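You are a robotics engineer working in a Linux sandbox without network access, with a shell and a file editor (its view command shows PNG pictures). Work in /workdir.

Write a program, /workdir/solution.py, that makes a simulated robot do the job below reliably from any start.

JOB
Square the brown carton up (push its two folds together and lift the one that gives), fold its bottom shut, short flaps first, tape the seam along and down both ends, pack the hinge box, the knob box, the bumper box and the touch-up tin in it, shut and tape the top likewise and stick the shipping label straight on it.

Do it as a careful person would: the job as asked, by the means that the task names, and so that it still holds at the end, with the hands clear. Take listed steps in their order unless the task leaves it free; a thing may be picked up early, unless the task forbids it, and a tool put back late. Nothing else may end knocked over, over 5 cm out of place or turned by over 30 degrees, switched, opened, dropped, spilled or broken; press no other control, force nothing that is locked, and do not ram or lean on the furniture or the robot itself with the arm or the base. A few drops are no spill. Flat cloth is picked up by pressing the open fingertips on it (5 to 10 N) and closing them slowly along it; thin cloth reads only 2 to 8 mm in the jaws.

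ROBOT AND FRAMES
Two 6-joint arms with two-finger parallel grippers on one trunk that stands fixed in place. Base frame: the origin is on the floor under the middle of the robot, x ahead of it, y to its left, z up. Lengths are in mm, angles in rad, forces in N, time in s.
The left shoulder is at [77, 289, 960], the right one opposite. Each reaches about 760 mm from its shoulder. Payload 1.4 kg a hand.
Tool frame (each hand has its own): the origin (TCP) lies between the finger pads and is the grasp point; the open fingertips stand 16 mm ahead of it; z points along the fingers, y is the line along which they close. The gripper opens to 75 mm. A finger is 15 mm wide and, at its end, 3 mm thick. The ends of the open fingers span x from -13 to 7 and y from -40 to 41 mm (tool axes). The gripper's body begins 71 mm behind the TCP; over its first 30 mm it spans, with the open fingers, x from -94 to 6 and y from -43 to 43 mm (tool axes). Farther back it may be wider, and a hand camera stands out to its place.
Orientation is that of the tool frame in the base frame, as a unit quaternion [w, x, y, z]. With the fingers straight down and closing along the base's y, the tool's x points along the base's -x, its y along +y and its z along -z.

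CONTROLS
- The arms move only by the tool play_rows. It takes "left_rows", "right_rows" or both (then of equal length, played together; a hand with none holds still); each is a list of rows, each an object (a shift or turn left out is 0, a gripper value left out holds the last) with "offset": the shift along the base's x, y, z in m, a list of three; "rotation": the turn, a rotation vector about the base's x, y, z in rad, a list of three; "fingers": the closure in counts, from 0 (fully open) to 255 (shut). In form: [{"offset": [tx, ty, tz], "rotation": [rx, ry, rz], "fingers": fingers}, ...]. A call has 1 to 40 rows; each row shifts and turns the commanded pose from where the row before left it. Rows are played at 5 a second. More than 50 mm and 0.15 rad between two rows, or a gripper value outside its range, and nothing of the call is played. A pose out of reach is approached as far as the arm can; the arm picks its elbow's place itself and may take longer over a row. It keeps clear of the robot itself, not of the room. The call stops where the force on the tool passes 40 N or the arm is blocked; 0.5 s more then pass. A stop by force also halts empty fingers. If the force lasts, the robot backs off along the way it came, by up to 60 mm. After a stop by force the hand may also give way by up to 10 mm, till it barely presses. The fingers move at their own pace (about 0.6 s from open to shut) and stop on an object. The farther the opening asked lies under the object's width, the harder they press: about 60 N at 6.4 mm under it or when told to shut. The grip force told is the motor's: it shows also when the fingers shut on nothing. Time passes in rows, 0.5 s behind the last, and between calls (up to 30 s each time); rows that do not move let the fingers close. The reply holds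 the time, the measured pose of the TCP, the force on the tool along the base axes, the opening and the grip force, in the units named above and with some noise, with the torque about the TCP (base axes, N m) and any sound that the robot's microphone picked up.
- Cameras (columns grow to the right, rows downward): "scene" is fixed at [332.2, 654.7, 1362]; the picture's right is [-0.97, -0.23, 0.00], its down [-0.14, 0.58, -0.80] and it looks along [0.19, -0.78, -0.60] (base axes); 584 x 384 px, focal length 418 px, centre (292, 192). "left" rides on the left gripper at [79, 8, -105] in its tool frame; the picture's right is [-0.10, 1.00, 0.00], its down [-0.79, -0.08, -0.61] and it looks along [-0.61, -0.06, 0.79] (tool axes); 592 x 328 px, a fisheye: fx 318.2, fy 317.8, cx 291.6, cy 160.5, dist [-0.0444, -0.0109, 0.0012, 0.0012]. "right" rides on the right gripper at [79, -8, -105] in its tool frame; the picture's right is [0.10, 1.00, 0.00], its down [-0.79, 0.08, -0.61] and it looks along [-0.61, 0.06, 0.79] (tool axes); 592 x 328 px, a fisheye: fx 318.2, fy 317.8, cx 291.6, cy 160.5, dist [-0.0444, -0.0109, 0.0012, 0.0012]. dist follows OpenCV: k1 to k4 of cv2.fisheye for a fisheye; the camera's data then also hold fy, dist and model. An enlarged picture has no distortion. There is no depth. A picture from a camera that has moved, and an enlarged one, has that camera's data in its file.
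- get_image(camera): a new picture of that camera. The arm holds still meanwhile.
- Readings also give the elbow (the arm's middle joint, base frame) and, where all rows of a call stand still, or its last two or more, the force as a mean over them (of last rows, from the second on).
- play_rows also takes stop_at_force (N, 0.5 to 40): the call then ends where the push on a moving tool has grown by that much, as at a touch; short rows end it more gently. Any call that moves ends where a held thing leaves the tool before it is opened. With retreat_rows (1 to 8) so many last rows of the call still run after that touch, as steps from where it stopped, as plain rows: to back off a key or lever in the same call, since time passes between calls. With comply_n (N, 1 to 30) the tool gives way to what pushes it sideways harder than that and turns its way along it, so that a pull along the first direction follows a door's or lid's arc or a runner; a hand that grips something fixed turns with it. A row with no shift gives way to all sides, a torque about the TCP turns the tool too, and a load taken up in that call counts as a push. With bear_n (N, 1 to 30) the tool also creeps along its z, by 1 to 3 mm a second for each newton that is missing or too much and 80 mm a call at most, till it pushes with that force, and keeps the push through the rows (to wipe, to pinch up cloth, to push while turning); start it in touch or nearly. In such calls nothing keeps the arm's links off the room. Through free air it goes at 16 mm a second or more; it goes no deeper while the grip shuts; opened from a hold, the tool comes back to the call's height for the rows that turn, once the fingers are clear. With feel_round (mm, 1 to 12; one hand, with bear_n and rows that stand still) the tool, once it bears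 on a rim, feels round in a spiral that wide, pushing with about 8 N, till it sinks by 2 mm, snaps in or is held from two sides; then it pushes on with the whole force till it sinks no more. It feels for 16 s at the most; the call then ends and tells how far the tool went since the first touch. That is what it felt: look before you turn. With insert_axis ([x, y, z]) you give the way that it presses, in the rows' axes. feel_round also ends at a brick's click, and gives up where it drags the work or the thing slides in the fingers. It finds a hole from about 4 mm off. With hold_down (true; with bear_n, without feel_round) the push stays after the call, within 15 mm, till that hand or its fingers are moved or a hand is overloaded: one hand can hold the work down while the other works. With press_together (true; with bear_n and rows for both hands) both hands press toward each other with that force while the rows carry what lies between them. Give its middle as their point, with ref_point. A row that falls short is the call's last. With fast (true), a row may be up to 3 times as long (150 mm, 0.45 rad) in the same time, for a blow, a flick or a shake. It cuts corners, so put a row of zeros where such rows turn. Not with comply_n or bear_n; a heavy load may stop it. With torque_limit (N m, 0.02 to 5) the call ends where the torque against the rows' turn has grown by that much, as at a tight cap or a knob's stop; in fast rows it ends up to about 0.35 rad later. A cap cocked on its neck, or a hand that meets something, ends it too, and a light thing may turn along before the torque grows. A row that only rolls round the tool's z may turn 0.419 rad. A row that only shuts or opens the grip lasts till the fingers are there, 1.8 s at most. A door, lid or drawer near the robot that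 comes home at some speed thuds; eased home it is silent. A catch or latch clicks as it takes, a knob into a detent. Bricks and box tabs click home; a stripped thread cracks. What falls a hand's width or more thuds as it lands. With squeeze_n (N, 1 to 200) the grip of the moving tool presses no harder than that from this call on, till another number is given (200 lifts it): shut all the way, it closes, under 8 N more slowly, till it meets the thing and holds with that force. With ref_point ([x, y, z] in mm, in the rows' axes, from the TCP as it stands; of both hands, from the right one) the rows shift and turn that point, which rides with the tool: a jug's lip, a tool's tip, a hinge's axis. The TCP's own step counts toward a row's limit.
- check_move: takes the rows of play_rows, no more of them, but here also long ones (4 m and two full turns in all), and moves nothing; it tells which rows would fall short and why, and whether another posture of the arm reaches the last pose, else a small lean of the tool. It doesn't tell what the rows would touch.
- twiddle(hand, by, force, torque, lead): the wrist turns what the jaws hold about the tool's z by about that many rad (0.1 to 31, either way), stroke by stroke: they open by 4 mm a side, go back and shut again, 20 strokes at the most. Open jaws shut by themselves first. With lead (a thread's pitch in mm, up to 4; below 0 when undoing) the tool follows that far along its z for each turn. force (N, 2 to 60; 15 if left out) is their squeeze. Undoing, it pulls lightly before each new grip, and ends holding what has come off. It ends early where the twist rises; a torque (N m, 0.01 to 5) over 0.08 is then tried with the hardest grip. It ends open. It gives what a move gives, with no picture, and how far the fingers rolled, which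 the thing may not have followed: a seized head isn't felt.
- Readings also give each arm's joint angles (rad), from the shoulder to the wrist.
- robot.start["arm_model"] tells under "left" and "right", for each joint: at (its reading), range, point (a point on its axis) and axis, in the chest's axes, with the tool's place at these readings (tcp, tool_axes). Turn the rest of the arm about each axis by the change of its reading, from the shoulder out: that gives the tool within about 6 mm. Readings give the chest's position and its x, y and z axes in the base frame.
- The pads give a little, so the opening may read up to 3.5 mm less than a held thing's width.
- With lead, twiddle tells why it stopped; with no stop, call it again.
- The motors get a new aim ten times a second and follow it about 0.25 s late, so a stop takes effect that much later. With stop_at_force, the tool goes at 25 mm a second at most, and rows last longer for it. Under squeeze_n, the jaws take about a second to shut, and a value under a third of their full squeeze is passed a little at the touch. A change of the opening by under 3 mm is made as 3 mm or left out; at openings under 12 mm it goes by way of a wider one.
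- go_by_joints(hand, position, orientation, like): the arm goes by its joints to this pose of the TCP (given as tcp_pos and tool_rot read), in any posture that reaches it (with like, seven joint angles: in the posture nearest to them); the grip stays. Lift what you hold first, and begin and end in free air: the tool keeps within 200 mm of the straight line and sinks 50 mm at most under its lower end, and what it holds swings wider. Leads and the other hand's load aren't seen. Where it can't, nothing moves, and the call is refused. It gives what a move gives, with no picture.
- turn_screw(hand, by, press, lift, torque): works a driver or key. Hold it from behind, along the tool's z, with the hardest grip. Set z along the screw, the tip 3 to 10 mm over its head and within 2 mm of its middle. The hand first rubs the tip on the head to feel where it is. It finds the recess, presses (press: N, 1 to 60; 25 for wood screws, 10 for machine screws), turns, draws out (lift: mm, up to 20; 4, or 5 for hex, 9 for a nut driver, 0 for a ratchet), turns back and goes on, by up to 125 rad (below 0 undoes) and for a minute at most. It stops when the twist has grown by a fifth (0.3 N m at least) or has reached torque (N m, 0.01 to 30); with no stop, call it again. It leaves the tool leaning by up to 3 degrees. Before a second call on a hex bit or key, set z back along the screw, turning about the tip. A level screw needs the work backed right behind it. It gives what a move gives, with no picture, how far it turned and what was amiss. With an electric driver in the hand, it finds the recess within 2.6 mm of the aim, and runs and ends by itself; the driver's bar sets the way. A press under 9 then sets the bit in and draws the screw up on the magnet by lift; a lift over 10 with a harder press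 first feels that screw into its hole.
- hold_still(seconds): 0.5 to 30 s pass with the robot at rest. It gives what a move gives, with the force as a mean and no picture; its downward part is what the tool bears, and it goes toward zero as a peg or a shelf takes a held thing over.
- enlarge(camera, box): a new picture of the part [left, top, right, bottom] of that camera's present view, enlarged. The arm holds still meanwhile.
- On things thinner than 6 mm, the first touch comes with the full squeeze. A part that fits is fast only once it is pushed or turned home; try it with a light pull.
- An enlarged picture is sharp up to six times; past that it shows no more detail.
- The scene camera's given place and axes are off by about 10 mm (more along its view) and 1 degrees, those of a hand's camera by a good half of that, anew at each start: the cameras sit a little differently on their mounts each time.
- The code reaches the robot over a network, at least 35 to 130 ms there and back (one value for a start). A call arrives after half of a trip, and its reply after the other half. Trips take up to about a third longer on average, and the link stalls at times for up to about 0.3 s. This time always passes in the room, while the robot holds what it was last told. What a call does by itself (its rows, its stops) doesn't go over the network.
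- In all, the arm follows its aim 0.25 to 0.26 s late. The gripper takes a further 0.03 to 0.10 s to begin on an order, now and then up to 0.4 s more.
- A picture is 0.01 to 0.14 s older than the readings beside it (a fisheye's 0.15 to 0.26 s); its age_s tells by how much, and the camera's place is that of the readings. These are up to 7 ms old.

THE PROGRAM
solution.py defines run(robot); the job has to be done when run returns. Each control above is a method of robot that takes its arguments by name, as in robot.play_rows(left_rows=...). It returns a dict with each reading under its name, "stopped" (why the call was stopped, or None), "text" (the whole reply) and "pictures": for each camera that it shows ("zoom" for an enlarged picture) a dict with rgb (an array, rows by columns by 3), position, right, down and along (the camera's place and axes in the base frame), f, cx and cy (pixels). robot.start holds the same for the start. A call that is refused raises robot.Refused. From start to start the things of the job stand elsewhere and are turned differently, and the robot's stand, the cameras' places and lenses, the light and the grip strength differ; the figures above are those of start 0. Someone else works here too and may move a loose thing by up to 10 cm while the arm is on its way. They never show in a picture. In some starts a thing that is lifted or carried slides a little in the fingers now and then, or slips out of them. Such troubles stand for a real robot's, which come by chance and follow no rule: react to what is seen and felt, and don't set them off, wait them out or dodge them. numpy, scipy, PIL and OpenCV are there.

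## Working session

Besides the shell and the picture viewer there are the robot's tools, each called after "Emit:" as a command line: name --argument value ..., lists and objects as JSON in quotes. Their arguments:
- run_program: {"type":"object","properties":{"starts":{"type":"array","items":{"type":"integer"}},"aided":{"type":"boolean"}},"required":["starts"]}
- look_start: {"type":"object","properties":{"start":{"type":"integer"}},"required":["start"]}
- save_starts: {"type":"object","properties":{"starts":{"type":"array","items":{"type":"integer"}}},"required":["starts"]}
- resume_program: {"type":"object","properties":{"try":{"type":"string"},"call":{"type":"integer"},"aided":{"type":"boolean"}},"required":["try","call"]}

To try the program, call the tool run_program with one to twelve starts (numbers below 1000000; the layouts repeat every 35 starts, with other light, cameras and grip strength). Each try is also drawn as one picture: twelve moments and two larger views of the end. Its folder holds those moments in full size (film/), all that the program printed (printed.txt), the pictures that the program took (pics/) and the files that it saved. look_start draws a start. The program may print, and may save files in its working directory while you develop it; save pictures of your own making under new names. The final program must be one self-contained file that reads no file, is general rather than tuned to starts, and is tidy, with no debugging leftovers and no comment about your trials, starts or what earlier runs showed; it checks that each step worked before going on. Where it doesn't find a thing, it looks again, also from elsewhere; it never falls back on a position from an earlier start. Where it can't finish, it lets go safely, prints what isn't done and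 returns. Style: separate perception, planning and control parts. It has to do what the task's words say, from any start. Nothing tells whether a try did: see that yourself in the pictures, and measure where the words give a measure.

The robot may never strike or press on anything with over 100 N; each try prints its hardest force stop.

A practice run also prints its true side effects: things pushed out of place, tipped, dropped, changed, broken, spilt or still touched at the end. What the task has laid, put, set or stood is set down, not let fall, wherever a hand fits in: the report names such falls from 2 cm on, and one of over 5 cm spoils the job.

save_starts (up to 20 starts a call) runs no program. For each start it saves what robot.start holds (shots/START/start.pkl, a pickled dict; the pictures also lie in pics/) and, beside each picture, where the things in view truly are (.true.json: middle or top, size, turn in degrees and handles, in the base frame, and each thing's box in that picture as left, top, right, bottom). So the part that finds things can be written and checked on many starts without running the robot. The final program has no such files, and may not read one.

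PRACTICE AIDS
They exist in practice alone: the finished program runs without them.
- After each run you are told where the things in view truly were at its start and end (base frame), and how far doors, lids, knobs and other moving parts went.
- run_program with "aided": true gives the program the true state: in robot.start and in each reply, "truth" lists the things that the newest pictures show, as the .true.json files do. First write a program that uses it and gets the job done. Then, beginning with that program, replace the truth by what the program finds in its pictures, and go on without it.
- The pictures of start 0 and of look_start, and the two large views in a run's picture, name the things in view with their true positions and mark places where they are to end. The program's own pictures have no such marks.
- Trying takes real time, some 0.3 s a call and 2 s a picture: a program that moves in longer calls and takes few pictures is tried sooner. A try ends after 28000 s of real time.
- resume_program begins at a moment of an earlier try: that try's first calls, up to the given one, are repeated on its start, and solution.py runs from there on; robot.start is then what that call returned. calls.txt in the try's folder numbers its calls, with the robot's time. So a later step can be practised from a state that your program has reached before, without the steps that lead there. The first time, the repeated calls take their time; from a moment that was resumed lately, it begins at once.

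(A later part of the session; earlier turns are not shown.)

```bash
cd /workdir; cat exp/dev.py; cat exp/m.py; cat exp/all.py; cat exp/g6.py; cat dry.py; cat exp/drystub.py
```

```text
# ---- development harness
import pickle, time, json, os, traceback
np.set_printoptions(linewidth=250,suppress=True,precision=1)
DRY=False; CAP=[1100]
STEPS=sum(STAGES.values(),[])
class Proxy:
    def __init__(s,robot,n0=0): s._r=robot; s.n=s.n0=n0; s.start=robot.start; s.Refused=robot.Refused; s.last=robot.start; s.T={}; s._t(robot.start)
    def _t(s,r):
        s.now={t['name'].replace('brown carton ',''):t for t in r.get('truth',[])}; s.T.update(s.now)
    def __getattr__(s,k):
        f=getattr(s._r,k)
        def g(**kw):
            assert s.n-s.n0<CAP[0],'too many calls'
            r=f(**kw); s.n+=1; s._t(r)
            if 'time_s' in r: s.last=r
            if r['stopped']: log('  STOP',s.n,r['stopped'],[(a.command.p,r.get(h+'_tcp_pos')) for h,a in _S['job'].hands.arms.items()])
            for l in r['text'].split('\n'):
                if l and k=='play_rows' and not l.startswith(('time_s','left_','right_','chest','left joints','right joints','stops so','stopped')): log('  TEXT',s.n,l)
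            if k!='play_rows' and r.get('pictures'): s.pic=r['pictures']
            return r
        return g
_lf=[]; _S={}
def log(*a):
    if not _lf: _lf.append(open('log.txt','w'))
    print(' '.join(map(str,a)).replace('np.float64','').replace('array',''),file=_lf[0],flush=True)
def abbr(n): return ''.join(w[0] for w in n.split()).upper()
def tline(T):
    c=T.get('brown carton')
    return ' '.join(f"{abbr(n)}={t['now']:.0f}" for n,t in sorted(T.items(),key=lambda x:x[0].split()[::-1]) if 'now' in t)+(f" C={c['centre']} yaw {c['yaw']} tilt {c['tilt']}" if c else '')
def probe(tag=''): log(f"  T#{_S['robot'].n}",tag,tline(_S['robot'].now))
TL=probe
class _P(pickle.Pickler):
    def persistent_id(s,o): return 'robot' if type(o) is Proxy else None
class _U(pickle.Unpickler):
    def persistent_load(s,i): return _S['robot']
    def find_class(s,m,n): return globals()[n] if n in globals() and not m.startswith(('numpy','scipy')) else super().find_class(m,n)
def save(tag=None):
    r=_S['robot']
    if not DRY:
        with open(f'st/{r.n}.pkl','wb') as f: _P(f).dump((_S['job'],r.T))
    if tag: log(f"== {tag} at call {r.n} t{r.last['time_s']} cpu {time.process_time():.0f} real {time.time()-_S['t0']:.0f}")
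_play=Hands.play
def play(self,aims,options):
    ok=_play(self,aims,options); r=self.robot
    for h in aims:
        a=self[h]; log(f"#{r.n} t{r.last['time_s']} {h[0]} aim",a.aim.pose(a.contact),'err',a.pose(a.contact)-a.aim.pose(a.contact),np.degrees(turn_vector(a.pose.R@a.aim.pose.R.T)),'P',a.push,'w',a.width,'g',round(a.command.gap(a.reading)[0]))
    save(); return ok
Hands.play=play
_look=Job.look
def look(self,*a,**k):
    if DRY: return None
    v=_look(self,*a,**k); r=self.robot; p=dict(r.pic[v.camera]); p['rgb']=cv2.imencode('.png',p['rgb'])[1]
    pickle.dump((p,v.camera,v.pose.p,v.pose.R,v.posture,cv2.imencode('.png',v.hidden)[1],r.now),open(f'st/v{r.n:04d}.pkl','wb')); v.n=r.n; save(); return v
Job.look=look
def snap(cam='scene',tag=''):
    robot=_S['robot']; r=robot.get_image(camera=cam)
    cv2.imwrite(f'st/{robot.n:04d}_{cam}_{tag}.jpg',r['pictures'][cam]['rgb'][...,::-1]); return robot.now
def setup(robot):
    import sys,types
    if __name__ not in sys.modules or not hasattr(sys.modules[__name__],'Arm'):
        m=sys.modules.setdefault(__name__,types.ModuleType(__name__)); m.__dict__.update({k:v for k,v in globals().items() if isinstance(v,type)})
    os.makedirs('st',exist_ok=True); _S['t0']=time.time()
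    robot=_S['robot']=Proxy(robot,RESUME[1] if RESUME else 0); job=Job(robot); job.step=0
    if RESUME:
        n=RESUME[1]
        while not os.path.exists(f'/workdir/runs/{RESUME[0]}/st/{n}.pkl'): n-=1; assert n>0
        old,T=_U(open(f'/workdir/runs/{RESUME[0]}/st/{n}.pkl','rb')).load(); robot.T={**T,**robot.T}
        for o,w in [(old,job),(old.hands,job.hands)]+[(old.hands[h],job.hands[h]) for h in SIDE]:
            for k,v in w.__dict__.items(): o.__dict__.setdefault(k,v)
        job=old
    _S['job']=job
    return robot,job
def steps(job,until=99):
    while job.step<min(until,len(STEPS)):
        step,*a=STEPS[job.step]
        if not attempt(job,step,*a): log('GAVE UP'); let_go(job); return
        job.step+=1; probe(); save(f'{job.step} {step.__name__} {a or ""}')
def run(robot):
    robot,job=setup(robot)
    try: main(robot,job,job.hands)
    except Exception: log('ERROR',traceback.format_exc()[-900:]); DRY and print(traceback.format_exc()[-700:])
import glob
for f in sorted(glob.glob('/workdir/src/[0-8]*.py')): exec(open(f).read())
np.set_printoptions(linewidth=200,suppress=True,precision=2)
import json,pickle,sys
def truths(k): return {t['name']:t for f in glob.glob(f'/workdir/shots/{k}/pics/*.true.json') for t in json.load(open(f))['things']}
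def flat_truth(T):
    t=T.get('brown carton inside') 
    if t: return np.r_[vec(*t['top'][:2])+45*vec(-sind(t['yaw']),cosd(t['yaw'])),t['yaw']]
    t=T['brown carton left wall']; yaw=np.degrees(np.arctan2(-t['axis'][1],-t['axis'][0]))-90
    return np.r_[vec(*t['centre'][:2])+35*vec(cosd(yaw),sind(yaw)),yaw]
def loadview(f):
    p,cam,P,R,post,hid,T=pickle.load(open(f,'rb')); p['rgb']=cv2.imdecode(p['rgb'],1); v=View(p,cam); v.pose=Pose(P,R); v.posture=post; v.hidden=cv2.imdecode(hid,0); v.T=T; v.n=int(f[-8:-4]); return v
def loadviews(run,a=0,b=9999): return [loadview(f) for f in sorted(glob.glob(f'/workdir/runs/{run}/st/v*.pkl')) if a<=int(f[-8:-4])<=b and 'dist' in pickle.load(open(f,'rb'))[0]]
log=print
class _U(pickle.Unpickler):
    def persistent_load(s,i): return None
    def find_class(s,m,n): return globals()[n] if n in globals() and not m.startswith(('numpy','scipy')) else super().find_class(m,n)
def loadjob(run,n): return _U(open(f'/workdir/runs/{run}/st/{n}.pkl','rb')).load()
def surveyed(k):
    run=f'066_start{k}'; job,T=loadjob(run,72); vs=loadviews(run,0,72)
    for v in vs:
        if v.posture is not None:
            v.width=75; v.blockers=job.hands[OTHER[v.camera]].spheres+(0,0,0,12); v.ride(job.hands[v.camera].build,6)
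    return job,vs,T
KS=[4,12,14,17,22,24,26,28,29,30]
def grid(ims,cols,s=1):
    ims=[cv2.resize(i,(592,328)) if i.shape[:2]!=ims[0].shape[:2] else i for i in ims]
    while len(ims)%cols: ims.append(0*ims[0])
    g=np.vstack([np.hstack(ims[i:i+cols]) for i in range(0,len(ims),cols)]); cv2.imwrite('v/a.png',cv2.resize(g,None,fx=s,fy=s,interpolation=cv2.INTER_AREA)[...,::-1])
def gauge_of(job,k):
    f=flat_truth(truths(k)); return Pose((*job.place[:2],0),rz(job.place[2]))@Pose((*f[:2],0),rz(f[2])).inverse()
def tp(T,n,g): t=T[n]; return g@Pose(t['centre'],rz(t['yaw']))
def crops(vs,look,solids,rad=70,size=160,reach=15):
    out=[]; c=np.mean([s[0] for s in solids],0)
    for v in vs:
        px=v.project(c)[0]
        if not(0<px[0]<v.rgb.shape[1] and 0<px[1]<v.rgb.shape[0]): continue
        r=rad*v.focal[0]/np.linalg.norm(c-v.pose.p); s=size/2/r
        M=np.array([[s,0,size/2-s*px[0]],[0,s,size/2-s*px[1]]])
        W=lambda im,f=cv2.INTER_LINEAR: cv2.warpAffine(im,M,(size,size),flags=f)
        if W(v.hidden).mean()>0.9: continue
        im=W(v.rgb).copy()
        for m,col in ((v.hidden,(90,90,90)),(v.blots(look.colours),(255,0,255))):
            cv2.drawContours(im,cv2.findContours((W(m*255)>127).astype(np.uint8),cv2.RETR_LIST,cv2.CHAIN_APPROX_NONE)[0],-1,col,1)
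        uv=np.mgrid[:size,:size][::-1].reshape(2,-1).T
        inside=(ray_gaps(v.pose.p,v.rays((uv-M[:,2])/s)@v.pose.R.T,solids)<0).reshape(size,size).astype(np.uint8)
        cv2.drawContours(im,cv2.findContours(inside,cv2.RETR_LIST,cv2.CHAIN_APPROX_NONE)[0],-1,(0,255,255),1)
        ra=v.outline(look,solids,reach,4)
        if len(ra):
            for p in v.project(v.pose(ra*100))*s+M[:,2]: cv2.circle(im,tuple(map(int,p.round())),1,(255,0,0),-1)
        cv2.putText(im,str(v.n),(2,12),0,0.4,(255,255,0)); out.append(im)
    return out
class Eyes: pass
def overlay(v,solids,look=None,reach=15):
    im=v.rgb.copy(); uv=np.mgrid[:328:2,:592:2][::-1].reshape(2,-1).T
    inside=cv2.resize((ray_gaps(v.pose.p,v.rays(uv)@v.pose.R.T,solids)<0).reshape(164,296).astype(np.uint8),(592,328))
    cv2.drawContours(im,cv2.findContours(inside,cv2.RETR_LIST,cv2.CHAIN_APPROX_NONE)[0],-1,(0,255,255),1)
    ra=v.outline(look or LOOKS['carton'],solids,reach,4)
    if len(ra):
        for p in v.project(v.pose(ra*100)): cv2.circle(im,tuple(map(int,p.round())),2,(255,0,0),-1)
    cv2.putText(im,str(v.n),(2,20),0,0.7,(255,255,0),2); return im
def main(robot,job,H):
    steps(job)
def main(robot,job,H):
    CAP[0]=235; steps(job)
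#!/usr/bin/env python3
"""Kinematic dry run of solution.py against a fake robot: dry.py [layout]"""
import os,sys,pickle,runpy,re,glob,shutil,json,time
os.environ['OMP_NUM_THREADS']=os.environ['OPENBLAS_NUM_THREADS']='1'
import numpy as np
from scipy.spatial.transform import Rotation as Ro
K=int(sys.argv[1]) if sys.argv[1:] else 8; D=f'/tmp/dry{K}'
shutil.rmtree(D,ignore_errors=True); os.makedirs(D); os.chdir(D)
G=runpy.run_path(os.environ.get('SOL','/workdir/solution.py')); G=G['run'].__globals__; S=G['_S']; globals().update({k:v for k,v in G.items() if not k.startswith('__')})
def truths(k): return {t['name']:t for f in glob.glob(f'/workdir/shots/{k}/pics/*.true.json') for t in json.load(open(f))['things']}
def flat_truth(T):
    t=T.get('brown carton inside') 
    if t: return np.r_[vec(*t['top'][:2])+45*vec(-sind(t['yaw']),cosd(t['yaw'])),t['yaw']]
    t=T['brown carton left wall']; yaw=np.degrees(np.arctan2(-t['axis'][1],-t['axis'][0]))-90
    return np.r_[vec(*t['centre'][:2])+35*vec(cosd(yaw),sind(yaw)),yaw]
OFF={'orange':(0,0),'green':(50,58),'red':(110,0),'yellow':(170,58)}
BLK={2:(320,-508),8:(320,-558),12:(270,-508),15:(320,-558),20:(320,-508),26:(270,-608),29:(270,-608),34:(320,-558)}
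GUN={4:(466,502,5),8:(444,402,5),12:(394,452,5),14:(544,352,5),17:(567,451,12),20:(468,454,12),22:(609,521,7),24:(510,574,6),26:(378,322,1),28:(688,427,5),29:(386,358,3),30:(398,342,5)}
def survey(job):
    k=K; T=truths(k); b=[np.array(T[c+' profile block']['centre'][:2])-o for c,o in OFF.items() if c+' profile block' in T]; b=b[0] if b else vec(*BLK[k])
    for h in SIDE: a=job.hands[h]; a.q=vec(*REST[h]); a.reading=arm_chain(h,a.q)[0]; a.restart()
    job.edge=b[0]-95; job.left_edge=b[1]+1075; l=T['shipping label']; job.things['label']=Pose(l['centre'],rz(l['yaw']+90))
    foot=standing(*{**pickle.load(open('/workdir/exp/leaf.pkl','rb')),26:(590,104,2),29:(642,-16,0),22:(822,216,-2),17:(766,192,-2)}[k],TABLE)
    job.fixed=[(foot @ Pose(R=ry(LEAFLET_LEAN)) @ Pose(np.multiply(LEAFLET, (0.5, 0, 0.5))), LEAFLET),(Pose((b[0]+110,b[1]+58,740)),(210,26,90)),(Pose((b[0]+130,b[1]-187,740)),(360,400,90))]
    for n in GOODS: job.things[n]=Pose(T[n]['centre'],rz(T[n]['yaw']))
    job.carton=lying_carton(*flat_truth(T)); job.things['tape gun']=standing(*GUN.get(k,(b[0]+134,b[1]+960,5)),769)
    job.places,job.reserved=work_places(job.edge,job.things['tape gun'].p,foot.p)
G['STEPS'][0]=(survey,)
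G['refine']=lambda views,look,pose:(pose,1); G['fit_carton']=lambda views,c:(c,1)
def search(job,hand,name): job.look_at(hand,job.things[name].p,(200-job.things[name].p[0]/2,0,310)); return job.things[name]
G['search']=search
exec(open('/workdir/exp/drystub.py').read())
class Fake:
    class Refused(Exception): pass
    def __init__(s):
        s.start=pickle.load(open(f'/workdir/shots/{K}/start.pkl','rb')); s.start['text']=''; s.start['stopped']=None; s.rows=0
    def __getattr__(s,k):
        def f(**kw):
            r=dict(s.start); s.rows+=max(len(kw.get('left_rows',[])),len(kw.get('right_rows',[])))
            for h,a in S['job'].hands.arms.items():
                q=a.build.joints(a.aim.pose)[0]; p=arm_chain(h,q-a.build.twist(weight_torques(h,q)))[0]
                r[h+'_tcp_pos']=p.p; r[h+'_tool_rot']=np.roll(Ro.from_matrix(p.R).as_quat(),1); r[h+'_width']=a.width if a.aim.fingers is None else a.aim.fingers
                if kw.get('squeeze_n')==35 and h=='right' or a.load[1]: r[h+'_width']=a.opening-21.5 if h=='right' else 21
                if h=="right" and a.opening==30 and a.width<1 and a.aim.fingers is None: r[h+"_width"]=0
                if kw.get('squeeze_n')==200 and h=='left' and a.aim.fingers==0 and a.opening==65: r[h+'_width']=21
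            return r
        return f
G['DRY']=True; bad={}
def note(kind,v):
    k=(S['job'].step+1,STEPS[S['job'].step][0].__name__[:9]); d=bad.setdefault(k,{}); d[kind]=min(round(float(v),2 if abs(v)<3 else None),d.get(kind,99))
def j(self,pose):
    q,m=self.build.joints(pose)
    if m<0.04: note('TIGHT'+self.hand[0],m); log('TIGHT',self.hand,round(m,2),q*100,pose.p)
    return q
Arm.joints_for=j
cf=Arm.command_for
def c(self,aim,*a):
    r=cf(self,aim,*a); job=S['job']; H=job.hands; c.n+=1
    if c.n%3: return r
    sp={h:placed(a.build.seat,arm_spheres(h,a.build.joints(a.aim.pose)[0],a.width if a.aim.fingers is None else a.aim.fingers,a.held)) for h,a in H.arms.items()}
    g=arm_gap(*sp.values())
    if g<8: note('GAP',g)
    if body_gap(r)<0: note('BODY',body_gap(r))
    s=sp[self.hand]; s=s[np.linalg.norm(s[:,:3]-aim.pose.p,axis=1)>30]
    for n,b in [('leaflet',job.fixed[:1]),('clutter',job.fixed[1:])]+[(n,bulk(n,p)) for n,p in job.things.items()]:
        g=box_gaps(s,b).min()
        if g<(-6 if aim.pose.gap(b[0][0])[0]<70 else 1): note('HIT'+self.hand[0]+' '+n[:5],g)
    return r
c.n=0; Arm.command_for=c
_t=G['tuned']
def t(hands,paths,scenes,*size):
    p=_t(hands,paths,scenes,*size); e=min(eases(hands,paths(p),scenes(p)))
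    if e<0.25 and not(-0.07<e<0 and 'fold' in STEPS[S['job'].step][0].__name__): note('EASE',e)
    return p
G['tuned']=t
f=Fake(); G['run'](f)
print(*[l.strip()[:110] for l in open('log.txt') if l.startswith('FAIL')][:3],K,'done',S['job'].step,'rows',f.rows,'calls',S['robot'].n,'cpu %.0f'%time.process_time(),' | '.join(f"{k[0]} {k[1]}: "+' '.join(f'{a} {b}' for a,b in d.items()) for k,d in bad.items()))
G['bare_share']=lambda v,c:0
G['shows_inside']=lambda *a:True
G['refine']=lambda views,look,pose:(None if look is LOOKS['label'] and S['job'].hands.right.aim.pose.p[2]>pose.p[2]+120 and not S['job'].labelled else pose,1)
Hands.listen=lambda s:'rip'
G['roll_shift']=lambda a,b:0
G['tape_share']=lambda a,b:1
G['bare_depth']=lambda *a:99
G['grip_error']=lambda *a:0
```

```bash
cd /workdir; grep -n "meet the other" runs/074_start*/log.txt runs/07[0-3]_start*/log.txt runs/068_start*/log.txt | cut -c1-330 | head; n=$(grep -n "meet the other" runs/074_start99/log.txt | head -1 | cut -d: -f1); sed -n "$((n-14)),$((n+16))p" runs/074_start99/log.txt | cut -c1-260; grep -n "def arm_gap" -A8 src/10_arm.py; grep -n "def arm_spheres" -A24 src/10_arm.py
```

```text
runs/074_start99/log.txt:288:  TEXT 306 left hand out of reach, approached as far as the arm can: row 2 (row 2: the arm would meet the other arm; short by 9.0 mm and 0.035 rad)
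runs/074_start99/log.txt:290:  TEXT 309 left hand out of reach, approached as far as the arm can: row 2 (row 2: the arm would meet the other arm; short by 8.0 mm and 0.035 rad)
runs/074_start99/log.txt:292:  TEXT 311 left hand out of reach, approached as far as the arm can: row 2 (row 2: the arm would meet the other arm; short by 11.0 mm and 0.052 rad)
   FC [ 2.5  0.2  1.1 -1.7 -2.1  0.   4.3 -3.7] [ 0.5  0.9  0.2  0.7  1.4 10.   0.5  1.6] [(0.7), (0.7), (0.59)] 91.72119759526038 [-0.2 -0.2  0.1 -0.6]
   FC [ 0.7 10.5  6.4 -3.2 -4.  -6.5 -1.6  0. ] [ 0.5  2.6  0.3  1.5  1.6  2.2  7.1 10. ] [(0.37), (0.41), (0.4)] 90.21374885568808 [-2.1 -6.6 -5.9  3.1]
  T#294  BBF=0 FBF=0 LBF=0 RBF=0 LTF=1 RTF=-0 BW=91 LW=89 RW=89 C=[316.0, 2.0, 876.0] yaw -88.0 tilt 90
== 7 roll_over [(0, 0, 25), 24, 876.7] at call 294 t570.5 cpu 44 real 1641
  AT [-16.2   3.8] 1.1
  LEAN [-0.8 -1.6 -4.   3.6 -4.7 -1.  -2.4 -1.3 -0.1 -3.1 -4.4  5. ] [ 1.   1.   1.   1.   1.   1.   0.8  0.3 -0.   1.   1.   1.   1.   1.   1.   0.8  0.3 -0. ]
#295 t585.7 l aim [359.5 141.6 973.8] err [-5.4  0.3 -4.2] [0.4 0.7 0. ] P [ 0.8 -0.4  0.4] w 0.0 g 6
#296 t590.0 r aim [ 366.2 -142.5  973.8] err [ 1.4  1.6 -1.4] [-0.1  0.3  0.1] P [-0.8 -1.5  0.8] w 0.0 g 8
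   BARE [0.0, 0.0]
#302 t594.9 l aim [359.5 141.6 973.8] err [-2.9  0.3 -3.2] [0.  0.9 0.3] P [ 0.3 -0.3 -0. ] w 0.0 g 10
#303 t596.0 l aim [359.5 141.6 973.8] err [-0.2 -0.1 -1. ] [-0.2  0.5  0.1] P [ 0.4 -0.2  0.2] w 0.0 g 5
#304 t601.3 l aim [361.6  98.6 874.7] err [-1.3  0.3 -0.8] [0.1 0.3 0.1] P [ 0.2  3.1 -1.2] w 0.0 g 21
#304 t601.3 r aim [364.1 -99.5 874.7] err [ 1.  -0.9 -1.1] [-0.3  0.4 -0.4] P [-0.1 -3.2 -2.4] w 0.0 g 22
  FOLD {1: (156.2808941275979), 3: (157.34584793645348)}
  TEXT 306 left hand out of reach, approached as far as the arm can: row 2 (row 2: the arm would meet the other arm; short by 9.0 mm and 0.035 rad)
FAIL an arm was held up on its way 8 ['fold_flaps', 'fold_short_flaps', 'fold_pair', 'move']
  TEXT 309 left hand out of reach, approached as far as the arm can: row 2 (row 2: the arm would meet the other arm; short by 8.0 mm and 0.035 rad)
FAIL an arm was held up on its way 7 ['let_go', 'back_off', 'move', 'play']
  TEXT 311 left hand out of reach, approached as far as the arm can: row 2 (row 2: the arm would meet the other arm; short by 11.0 mm and 0.052 rad)
FAIL an arm was held up on its way 7 ['let_go', 'back_off', 'move', 'play']
#313 t619.0 l aim [342.2  72.3 949. ] err [-1.6  0.7 -2.9] [ 0.4  0.5 -0.5] P [ 0.1 -0.1  0.3] w 0.0 g 17
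#314 t621.1 r aim [370.4 -76.5 932.7] err [-1.8  0.4 -2.8] [-0.2  0.3 -0.2] P [-0.1 -0.2 -0. ] w 0.0 g 4
#315 t624.0 r aim [ 304.5 -316.9 1032.9] err [-1.5 -0.4 -1.6] [-0.1  0.5 -0.5] P [ 0.2  0.1 -0.2] w 75.1 g 1
#318 t627.2 r aim [ 304.5 -316.9 1032.9] err [0.2 0.7 0.2] [ 0.1 -0.  -0. ] P [ 0.1 -0.1 -0.7] w 75.1 g 8
#319 t630.9 l aim [ 201.8  496.  1035.6] err [-0.9 -3.  -2.1] [-0.5  0.4  0.4] P [0.  0.3 0.2] w 75.1 g 3
#322 t634.2 l aim [ 201.8  496.  1035.6] err [ 0.5 -0.5 -1.4] [-0.6  0.3  0. ] P [-0.1  0.1  0.1] w 75.1 g 10
#323 t639.5 l aim [373.5 108.5 976.2] err [ 1.   0.1 -1.8] [0.2 0.5 0.3] P [-0.3  0.1  0.5] w 75.1 g 10
#326 t645.7 r aim [ 378.1 -108.2  989.4] err [-2.2 -0.  -3.3] [-0.2  0.3  0.3] P [ 0.1 -0.   0. ] w 75.1 g 2
   FC [ 8.9 -4.   0.1  0.2  2.4  0.   0.3  0. ] [ 0.5  1.   0.2  0.9  0.5 10.   0.5 10. ] [(0.69), (0.84), (0.73)] 91.8763700404737 [ 2.2 -0.2  0.4 -0.6]
   FC [ 9.1 -5.9  0.1 -1.3  2.5  1.4  0.2  0.3] [ 0.5  1.2  0.2  1.1  0.5  9.9  0.5 10. ] [(0.81), (0.82), (0.83)] 90.38588978593629 [ 2.3 95.6  0.3 94.5]
   FC [ 8.9 -4.   0.1  0.2  2.4  0.7  0.3  0. ] [ 0.5  1.   0.2  0.9  0.5 10.   0.5 10. ] [(0.68), (0.82), (0.72)] 91.9136174071701 [ 2.2 94.9  0.4 -0.6]
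154:def arm_gap(one, other):
155-    """Distance between two arms' spheres, less what the robot keeps between a grasp point and the other's links."""
156-    gaps = cdist(one[:, :3], other[:, :3]) - other[:, 3] - one[:, 3:]
157-    return min(gaps.min(), gaps[0, -LINK_SPHERES:].min() - GUARD, gaps[-LINK_SPHERES:, 0].min() - GUARD)
158-
159-
160-def body_gap(tool):
161-    """How far a tool pose stays outside the room that the robot keeps round its own body."""
162-    return box_gaps(placed(tool, HAND_GUARD), BODY).min()
143:def arm_spheres(hand, q, width, held=()):
144-    """The bulk of a whole arm in the base frame, with that of a thing held in the tool frame."""
145-    tool, (_, shoulder, elbow, wrist, knuckle, _), joint_axes = arm_chain(hand, q)
146-    motor = SIDE[hand] * joint_axes[4]
147-    crook = elbow + 60 * cross(unit(wrist - elbow), joint_axes[1])
148-    return np.vstack([placed(tool, np.vstack([hand_spheres(round(width)), *held])),
149-                      spheres_along(knuckle + 40 * motor, knuckle + 70 * motor, 34, 2),
150-                      spheres_along(wrist, knuckle + 50 * motor, (42, 34), 3), spheres_along(crook, wrist, 36, 7),
151-                      spheres_along(shoulder, elbow, 48, 6)])
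152-
153-
154-def arm_gap(one, other):
155-    """Distance between two arms' spheres, less what the robot keeps between a grasp point and the other's links."""
156-    gaps = cdist(one[:, :3], other[:, :3]) - other[:, 3] - one[:, 3:]
157-    return min(gaps.min(), gaps[0, -LINK_SPHERES:].min() - GUARD, gaps[-LINK_SPHERES:, 0].min() - GUARD)
158-
159-
160-def body_gap(tool):
161-    """How far a tool pose stays outside the room that the robot keeps round its own body."""
162-    return box_gaps(placed(tool, HAND_GUARD), BODY).min()
163-
164-
165-def box_gaps(spheres, boxes):
166-    """Distance from each sphere to the nearest box; a box is the pose of its middle and its size."""
167-    middles, turns, sizes = map(np.array, zip(*[(pose.p, pose.R, size) for pose, size in boxes]))
```

```bash
cd /workdir; cat src/20_things.py; sed -n 1,140p src/35_find.py
```

```text
# ----------------------------------------------------------------------------
# Models of the things
# ----------------------------------------------------------------------------

TABLE = 740.0
LENGTH, WIDTH, WALL, FLAP, CARD = 240.0, 170.0, 101.4, 86.0, 3.7
SLOT = 3.5
FLAT = 2.1
FAR, LEFT, NEAR, RIGHT = range(4)
END, FLANK, LID = LENGTH / 2 + CARD, WIDTH / 2 + CARD, (WALL + CARD) / 2
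ON_FLAPS, ON_WALL, ON_BOTTOM = TABLE + WALL / 2 + FLAP, TABLE + FLANK, TABLE + LID
FLOOR = TABLE + 2 * CARD
ROLL, ROLLER, ROLLER_RADIUS = vec(37.5, 9.3, 1.7), vec(141, -50, 0), 12.0
LEAFLET, LEAFLET_LEAN, CLUTTER_HEIGHT = (100, 420, 297), 27.0, 45.0
LABEL, FEEDER = (114, 76, 0.5), (118, 120, 75)
GOODS = {"hinge box": (85, 52, 45), "knob box": (75, 52, 50), "bumper box": (70, 45, 28), "touch-up tin": (54, 54, 36)}


def block(pose, size):
    """A box as a solid: its middle, followed by the half edges that span it."""
    return np.vstack([pose.p, (pose.R * np.asarray(size) / 2).T])


def drum(pose, radius, height):
    """A cylinder about the pose's z as a solid."""
    angles = np.arange(10) * np.pi / 10
    edges = radius * np.pi / 20 * np.column_stack([np.cos(angles), np.sin(angles), 0 * angles])
    return np.vstack([pose.p, np.vstack([edges, EZ * height / 2]) @ pose.R.T])


def standing(x, y, yaw, z):
    return Pose((x, y, z), rz(yaw))


class Look:
    """How a thing shows in pictures: its colours, what it is seen against, and its solids.

    Its frame lies at a height, and it looks the same again after a turn by the period (degrees).
    """

    def __init__(self, colours, backdrop, solids=(), height=TABLE, period=180):
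        self.colours, self.backdrop, self.solids, self.height, self.period = colours, backdrop, solids, height, period

    def at(self, pose):
        return [np.vstack([pose(solid[0]), solid[1:] @ pose.R.T]) for solid in self.solids]


LOOKS = {name: Look([colour], ["grey", "card"], [block(Pose(), GOODS[name])], TABLE + GOODS[name][2] / 2)
         for name, colour in (("hinge box", "blue"), ("knob box", "green"), ("bumper box", "yellow"))}
LOOKS["touch-up tin"] = Look(["red"], ["grey", "card", "blue"], [drum(Pose((0, 0, 13.5)), 27, 9)], TABLE + 18, 10)
LOOKS["carton"] = Look(["card"], ["plain"])
LOOKS["label"] = Look(["white"], ["table", "dark", "card", "tape"], [block(Pose(), LABEL)], TABLE + FEEDER[2])
LOOKS["tape gun"] = Look(["tape", "red"], ["grey"], height=TABLE + 29, period=360,
                         solids=[drum(Pose(ROLL), 53, 47), block(Pose((-87.6, -17, 0.7)), (128, 20, 27))])

# The boxes that a thing takes up, in its own frame.
BULK = {name: [(Pose(), size)] for name, size in GOODS.items()}
BULK["label"] = [(Pose((26, 0, -FEEDER[2] / 2)), FEEDER), (Pose(), LABEL)]
BULK["tape gun"] = [(Pose((-88, -17, 0)), (130, 24, 30)), (Pose(ROLL), (104, 104, 58)),
                    (Pose((115, -32, 0), rz(-35)), (84, 44, 58))]


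def bulk(name, pose):
    return [(pose @ part, size) for part, size in BULK[name]]


def gun_spheres():
    """The tape gun's bulk in its own frame, whose x runs from the handle to the head."""
    roll = [(32 + 28 * cosd(angle), 7 + 28 * sind(angle), 0, 32) for angle in range(0, 360, 60)]
    head = [(100, -25, 0, 30), (*ROLLER[:2], 16, 14), (*ROLLER[:2], -16, 14)]
    return np.vstack([spheres_along((-145, -16, 0), (-35, -16, 0), 18, 5), roll, head])


def box_spheres(size):
    """Spheres that about fill a box."""
    return np.array([(*(np.multiply(corner, np.subtract(size, 22)) / 2), 14)
                     for corner in itertools.product((-1, 0, 1), (-1, 1), (-1, 1))])


def carton_panels(pose, corner=90.0, bottom=(0, 0, 0, 0), top=(0, 0, 0, 0)):
    """Pose and size of the four walls, then the bottom and the top flaps; long and short ones alternate.

    The carton's x runs along its long walls and its z from bottom to top; corner is the angle at the two folds.
    """
    short = vec(cosd(corner), sind(corner), 0)
    walls, flaps = [], {-1: [], 1: []}
    for index, (middle, along) in enumerate(((-short * WIDTH / 2, EX), (EX * LENGTH / 2, short),
                                             (short * WIDTH / 2, -EX), (-EX * LENGTH / 2, -short))):
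        span, height = (WIDTH, WALL - 2 * CARD) if index % 2 else (LENGTH, WALL)
        inward = vec(-along[1], along[0], 0)
        middle = middle - inward * CARD / 2
        walls.append((pose @ Pose(middle, np.column_stack([along, inward, EZ])), (span, CARD, height)))
        for end, angle in ((-1, bottom[index]), (1, top[index])):
            up = cosd(angle) * EZ + end * sind(angle) * inward
            normal = cosd(angle) * inward - end * sind(angle) * EZ
            flap = Pose(middle + end * (EZ * height + up * FLAP) / 2, np.column_stack([along, normal, up]))
            flaps[end].append((pose @ flap, (span - 2 * SLOT, CARD, FLAP)))
    return walls + flaps[-1] + flaps[1]


class Carton:
    """The carton's pose and the angles (degrees) of its corners and of the flaps at its lower and upper end."""

    def __init__(self, pose, corner=90.0, lower=(0, 0, 0, 0), upper=(0, 0, 0, 0)):
        self.pose, self.corner, self.lower, self.upper = pose, corner, vec(*lower), vec(*upper)

    def panels(self):
        return carton_panels(self.pose, self.corner, self.lower, self.upper)

    def solids(self):
        return np.array([block(*panel) for panel in self.panels])

    @property
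    def hull(self):
        """The box round the whole carton."""
        solids = self.moved(Pose()).solids
        spans = np.abs(solids[:, 1:]).sum(1)
        low, high = (solids[:, 0] - spans).min(0), (solids[:, 0] + spans).max(0)
        return self.pose @ Pose((low + high) / 2), high - low

    def moved(self, pose):
        return Carton(pose, self.corner, self.lower, self.upper)

    def nudged(self, x, y, yaw):
        return self.moved(Pose(self.pose.p + (x, y, 0), rz(yaw) @ self.pose.R))

    def righted(self):
        """The same carton; if it stands on its head, with its frame turned over."""
        if self.pose.R[2, 2] > -0.5:
            return self
        order = [NEAR, LEFT, FAR, RIGHT]
        return Carton(self.pose @ Pose(R=rx(180)), 180 - self.corner, self.upper[order], self.lower[order])

    def folded(self, angles):
        return Carton(self.pose, self.corner, self.lower, [angles.get(k, self.upper[k]) for k in range(4)])

    def on_flap(self, flap, radius, along):
        """A point on an upper flap's outer face, and the way in which it folds."""
        pose = self.panels[8 + flap][0]
        return pose((along, -CARD / 2, radius - FLAP / 2)), pose.R[:, 1]

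    def flap_angle(self, flap, point):
        """The angle at which an upper flap touches a point."""
        _, inward, up = self.folded({flap: 0}).panels[8 + flap][0].inverse()(point) + EZ * FLAP / 2
        return np.degrees(np.arctan2(inward, up))


def lying_carton(x, y, yaw, corner=FLAT):
    """A carton on a long wall, whose middle is at x, y; the yaw is that of the way to the fold that lies free."""
    R = rz(yaw) @ rx(90)
    middle = vec(x, y, TABLE + CARD) + R @ vec(cosd(corner), sind(corner), 0) * WIDTH / 2
    return Carton(Pose(middle, R @ rz(180)), corner)


# ----------------------------------------------------------------------------
# Perception: finding the things
# ----------------------------------------------------------------------------

CELL = 4.0
GRID = np.dstack(np.meshgrid(np.arange(130, 940, CELL), np.arange(-720, 760, CELL), indexing="ij"))


def from_above(view, image, height):
    """An image's values at the places of the grid, at a height; not a number where they are not seen."""
    pixels = view.project(np.column_stack([GRID.reshape(-1, 2), np.full(GRID.size // 2, height)]))
    return sampled(np.where(view.hidden, np.nan, image), pixels).reshape(GRID.shape[:2])


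def steepness(view, height):
    """For each place at a height: 1 if it is seen from straight above, less if aslant."""
    return 1 / (1 + ((GRID - view.pose.p[:2]) ** 2).sum(2) / (view.pose.p[2] - height) ** 2)


def within(pose, distance):
    return np.linalg.norm(GRID - pose.p[:2], axis=2) < distance


def table_map(views, look, height):
    """For each place at a height: from 1 where all views show a thing's colours to -1 where they show its backdrop."""
    votes = []
    for view in views:
        image = np.where(view.blots(look.colours), 1.0, -2.0 * view.mask(*look.backdrop))
        votes.append(np.nan_to_num(from_above(view, image, height)) * steepness(view, height) ** 2)
    return (np.sum(votes, 0) / (np.abs(votes).sum(0) + 0.1)).astype(np.float32)


def best_place(votes, look, yaws, allowed=True):
    """The x, y and yaw at which a thing covers most votes and has fewest round it, and a score of up to 1."""
    half = int(max(np.linalg.norm(np.abs(solid).sum(0)[:2]) for solid in look.solids) / CELL) + 6
    offsets = np.mgrid[-half:half + 1, -half:half + 1, :1].reshape(3, -1).T * CELL
    found = []
    for yaw in yaws:
        gaps = ray_gaps(offsets, np.tile(unit((1e-3, 2e-3, -1)), (len(offsets), 1)), look.at(Pose(R=rz(yaw))))
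        inside, around = gaps < 0, np.abs(gaps - 16) < 8
        weights = (2 * inside / inside.sum() - around / around.sum()).reshape(2 * half + 1, -1) / 3
        score = np.where(allowed, cv2.filter2D(votes, -1, weights, borderType=cv2.BORDER_REPLICATE), -1)
        found.append((score.max(), *GRID.reshape(-1, 2)[score.argmax()], yaw))
    score, *place = max(found)
    return vec(*place), score


def match(views, look, solids, guess, spread, reach=15):
    """Fit the numbers that give a thing's solids to its outlines; with their uncertainty and the share that fits."""
    rays = [view.outline(look, solids(guess), reach, 4) @ view.pose.R.T for view in views]
    origins, rays = np.repeat([view.pose.p for view in views], list(map(len, rays)), axis=0), np.vstack(rays)
    numbers, doubt = fit(lambda x: ray_gaps(origins, rays, solids(x)), guess, spread, np.geomspace(2 * reach, 1.5, 9))
    return numbers, doubt, (np.abs(ray_gaps(origins, rays, solids(numbers))) < 3).sum() / (len(rays) + 10)


def refine(views, look, pose):
    """A standing thing's exact pose near a rough one, or None if it is not there; and how well it fits."""
    place, doubt, share = match(views, look, lambda x: look.at(standing(*x, pose.p[2])),
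                                vec(*pose.p[:2], pose.yaw), (15,) * 3)
    return standing(*place, pose.p[2]) if share > 0.5 and doubt[:2].max() < 3 else None, share


def locate(views, look, allowed=True):
    """The pose of a thing on the table, or None, and how well it fits: the best of several likely places."""
    votes, found = table_map(views, look, look.height + look.solids[0][0, 2]), {0: (None, 0)}
    for _ in range(3):
        place, score = best_place(votes, look, range(-look.period // 2, look.period // 2, 10), allowed)
        if score < 0.4:
            break
        rough = standing(*place, look.height)
        pose, share = refine(views, look, rough)
        log("   LOC", place, round(score, 2), round(share, 2))
        if pose:
            found[score + share] = pose, share
        allowed = allowed & ~within(rough, 50)
    return found[max(found)]


def clear_of(boxes):
    """The places of the grid that lie clear of some boxes."""
    cells = np.column_stack([GRID.reshape(-1, 2), np.tile((TABLE + 5, 0), (GRID.size // 2, 1))])
    return (box_gaps(cells, boxes) > 24).reshape(GRID.shape[:2])


def light_steps(views):
    """How the light on grey things changes along x and along y, in the table's plane."""
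    total, seen = 0, 0.05
    for view in views:
        steps = np.gradient(from_above(view, np.where(view.depth < 0.2, np.log(view.light), np.nan), TABLE))
        weights = np.isfinite(steps) * steepness(view, TABLE)
        total, seen = total + np.nan_to_num(np.clip(steps, -0.1, 0.1)) * weights, seen + weights
    return (10 * total / seen).astype(np.float32)


def find_table(steps):
    """The x of the table's near edge and the y of its left edge, beyond which the lighter floor shows."""
    xs, ys = GRID[:, 0, 0], GRID[0, :, 1]
    near = xs[np.argmax(ndimage.uniform_filter1d(np.maximum(-steps[0], 0).mean(1), 3) * (xs < 450))]
    return near, ys[np.argmax(ndimage.uniform_filter1d(np.median(steps[1][xs > near], 0), 3) * (ys > 300))]


def find_leaflet(steps, edge):
    """The middle of the light line on which the leaflet stands on the table."""
    foot = Look([], [], [block(Pose(), (12, LEAFLET[1], 1))])
    place, _ = best_place(steps[0] - np.median(steps[0], 1, keepdims=True), foot, range(-30, 31, 2),
                          GRID[..., 0] > edge + 250)
    return standing(*place, TABLE)


def find_clutter(views, edge, known):
    """Boxes round what else stands, or could not be seen, on the right of the table."""
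    strange = table_map(views, Look(["card", "gaudy"], ["plain", "dark"]), TABLE + 30) > -0.1
    strange &= clear_of(known) & (GRID[..., 0] > edge + 20) & (GRID[..., 1] < -250)
    strange = cv2.morphologyEx(strange.astype(np.uint8), cv2.MORPH_OPEN, np.ones((4, 4)))
    boxes = []
    for column, row, columns, rows, _ in cv2.connectedComponentsWithStats(strange)[2][1:]:
        size = CELL * vec(rows, columns)
        boxes.append((Pose((*GRID[row, column] + (size - CELL) / 2, TABLE)), (*size, 2 * CLUTTER_HEIGHT)))
    return boxes


def carton_shifts(views, carton):
    """Rough guesses at the x, y and yaw by which the carton is off, the likelier ones first."""
    yield np.zeros(3)
    yield match(views, LOOKS["carton"], lambda x: [block(*carton.nudged(*x).hull)], (0, 0, 0), (60, 60, 15), 60)[0]
    middle, size = carton.hull
    look = Look(["card"], ["plain"], [block(Pose(R=middle.R), size)])
    (*place, yaw), _ = best_place(table_map(views, look, middle.p[2]), look, range(-54, 55, 9), within(middle, 220))
    yield vec(*(place - carton.nudged(0, 0, yaw).hull[0].p[:2]), yaw)


def fit_carton(views, carton):
    """The carton's place and angles near what is expected, and the share of its outline that fits."""
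    def shaped(x):
        return Carton(carton.nudged(*x[:3]).pose, carton.corner + x[3], carton.lower, carton.upper + x[4:])

    flat = carton.corner < 10
    spread = np.r_[15, 15, 5, 0.1 if flat or carton.lower.any() else 5, [0.1 if flat else 10] * 4]
    fits = [match(views, LOOKS["carton"], lambda x: shaped(x).solids, np.r_[shift, np.zeros(5)], spread)
            for shift in carton_shifts(views, carton)]
```

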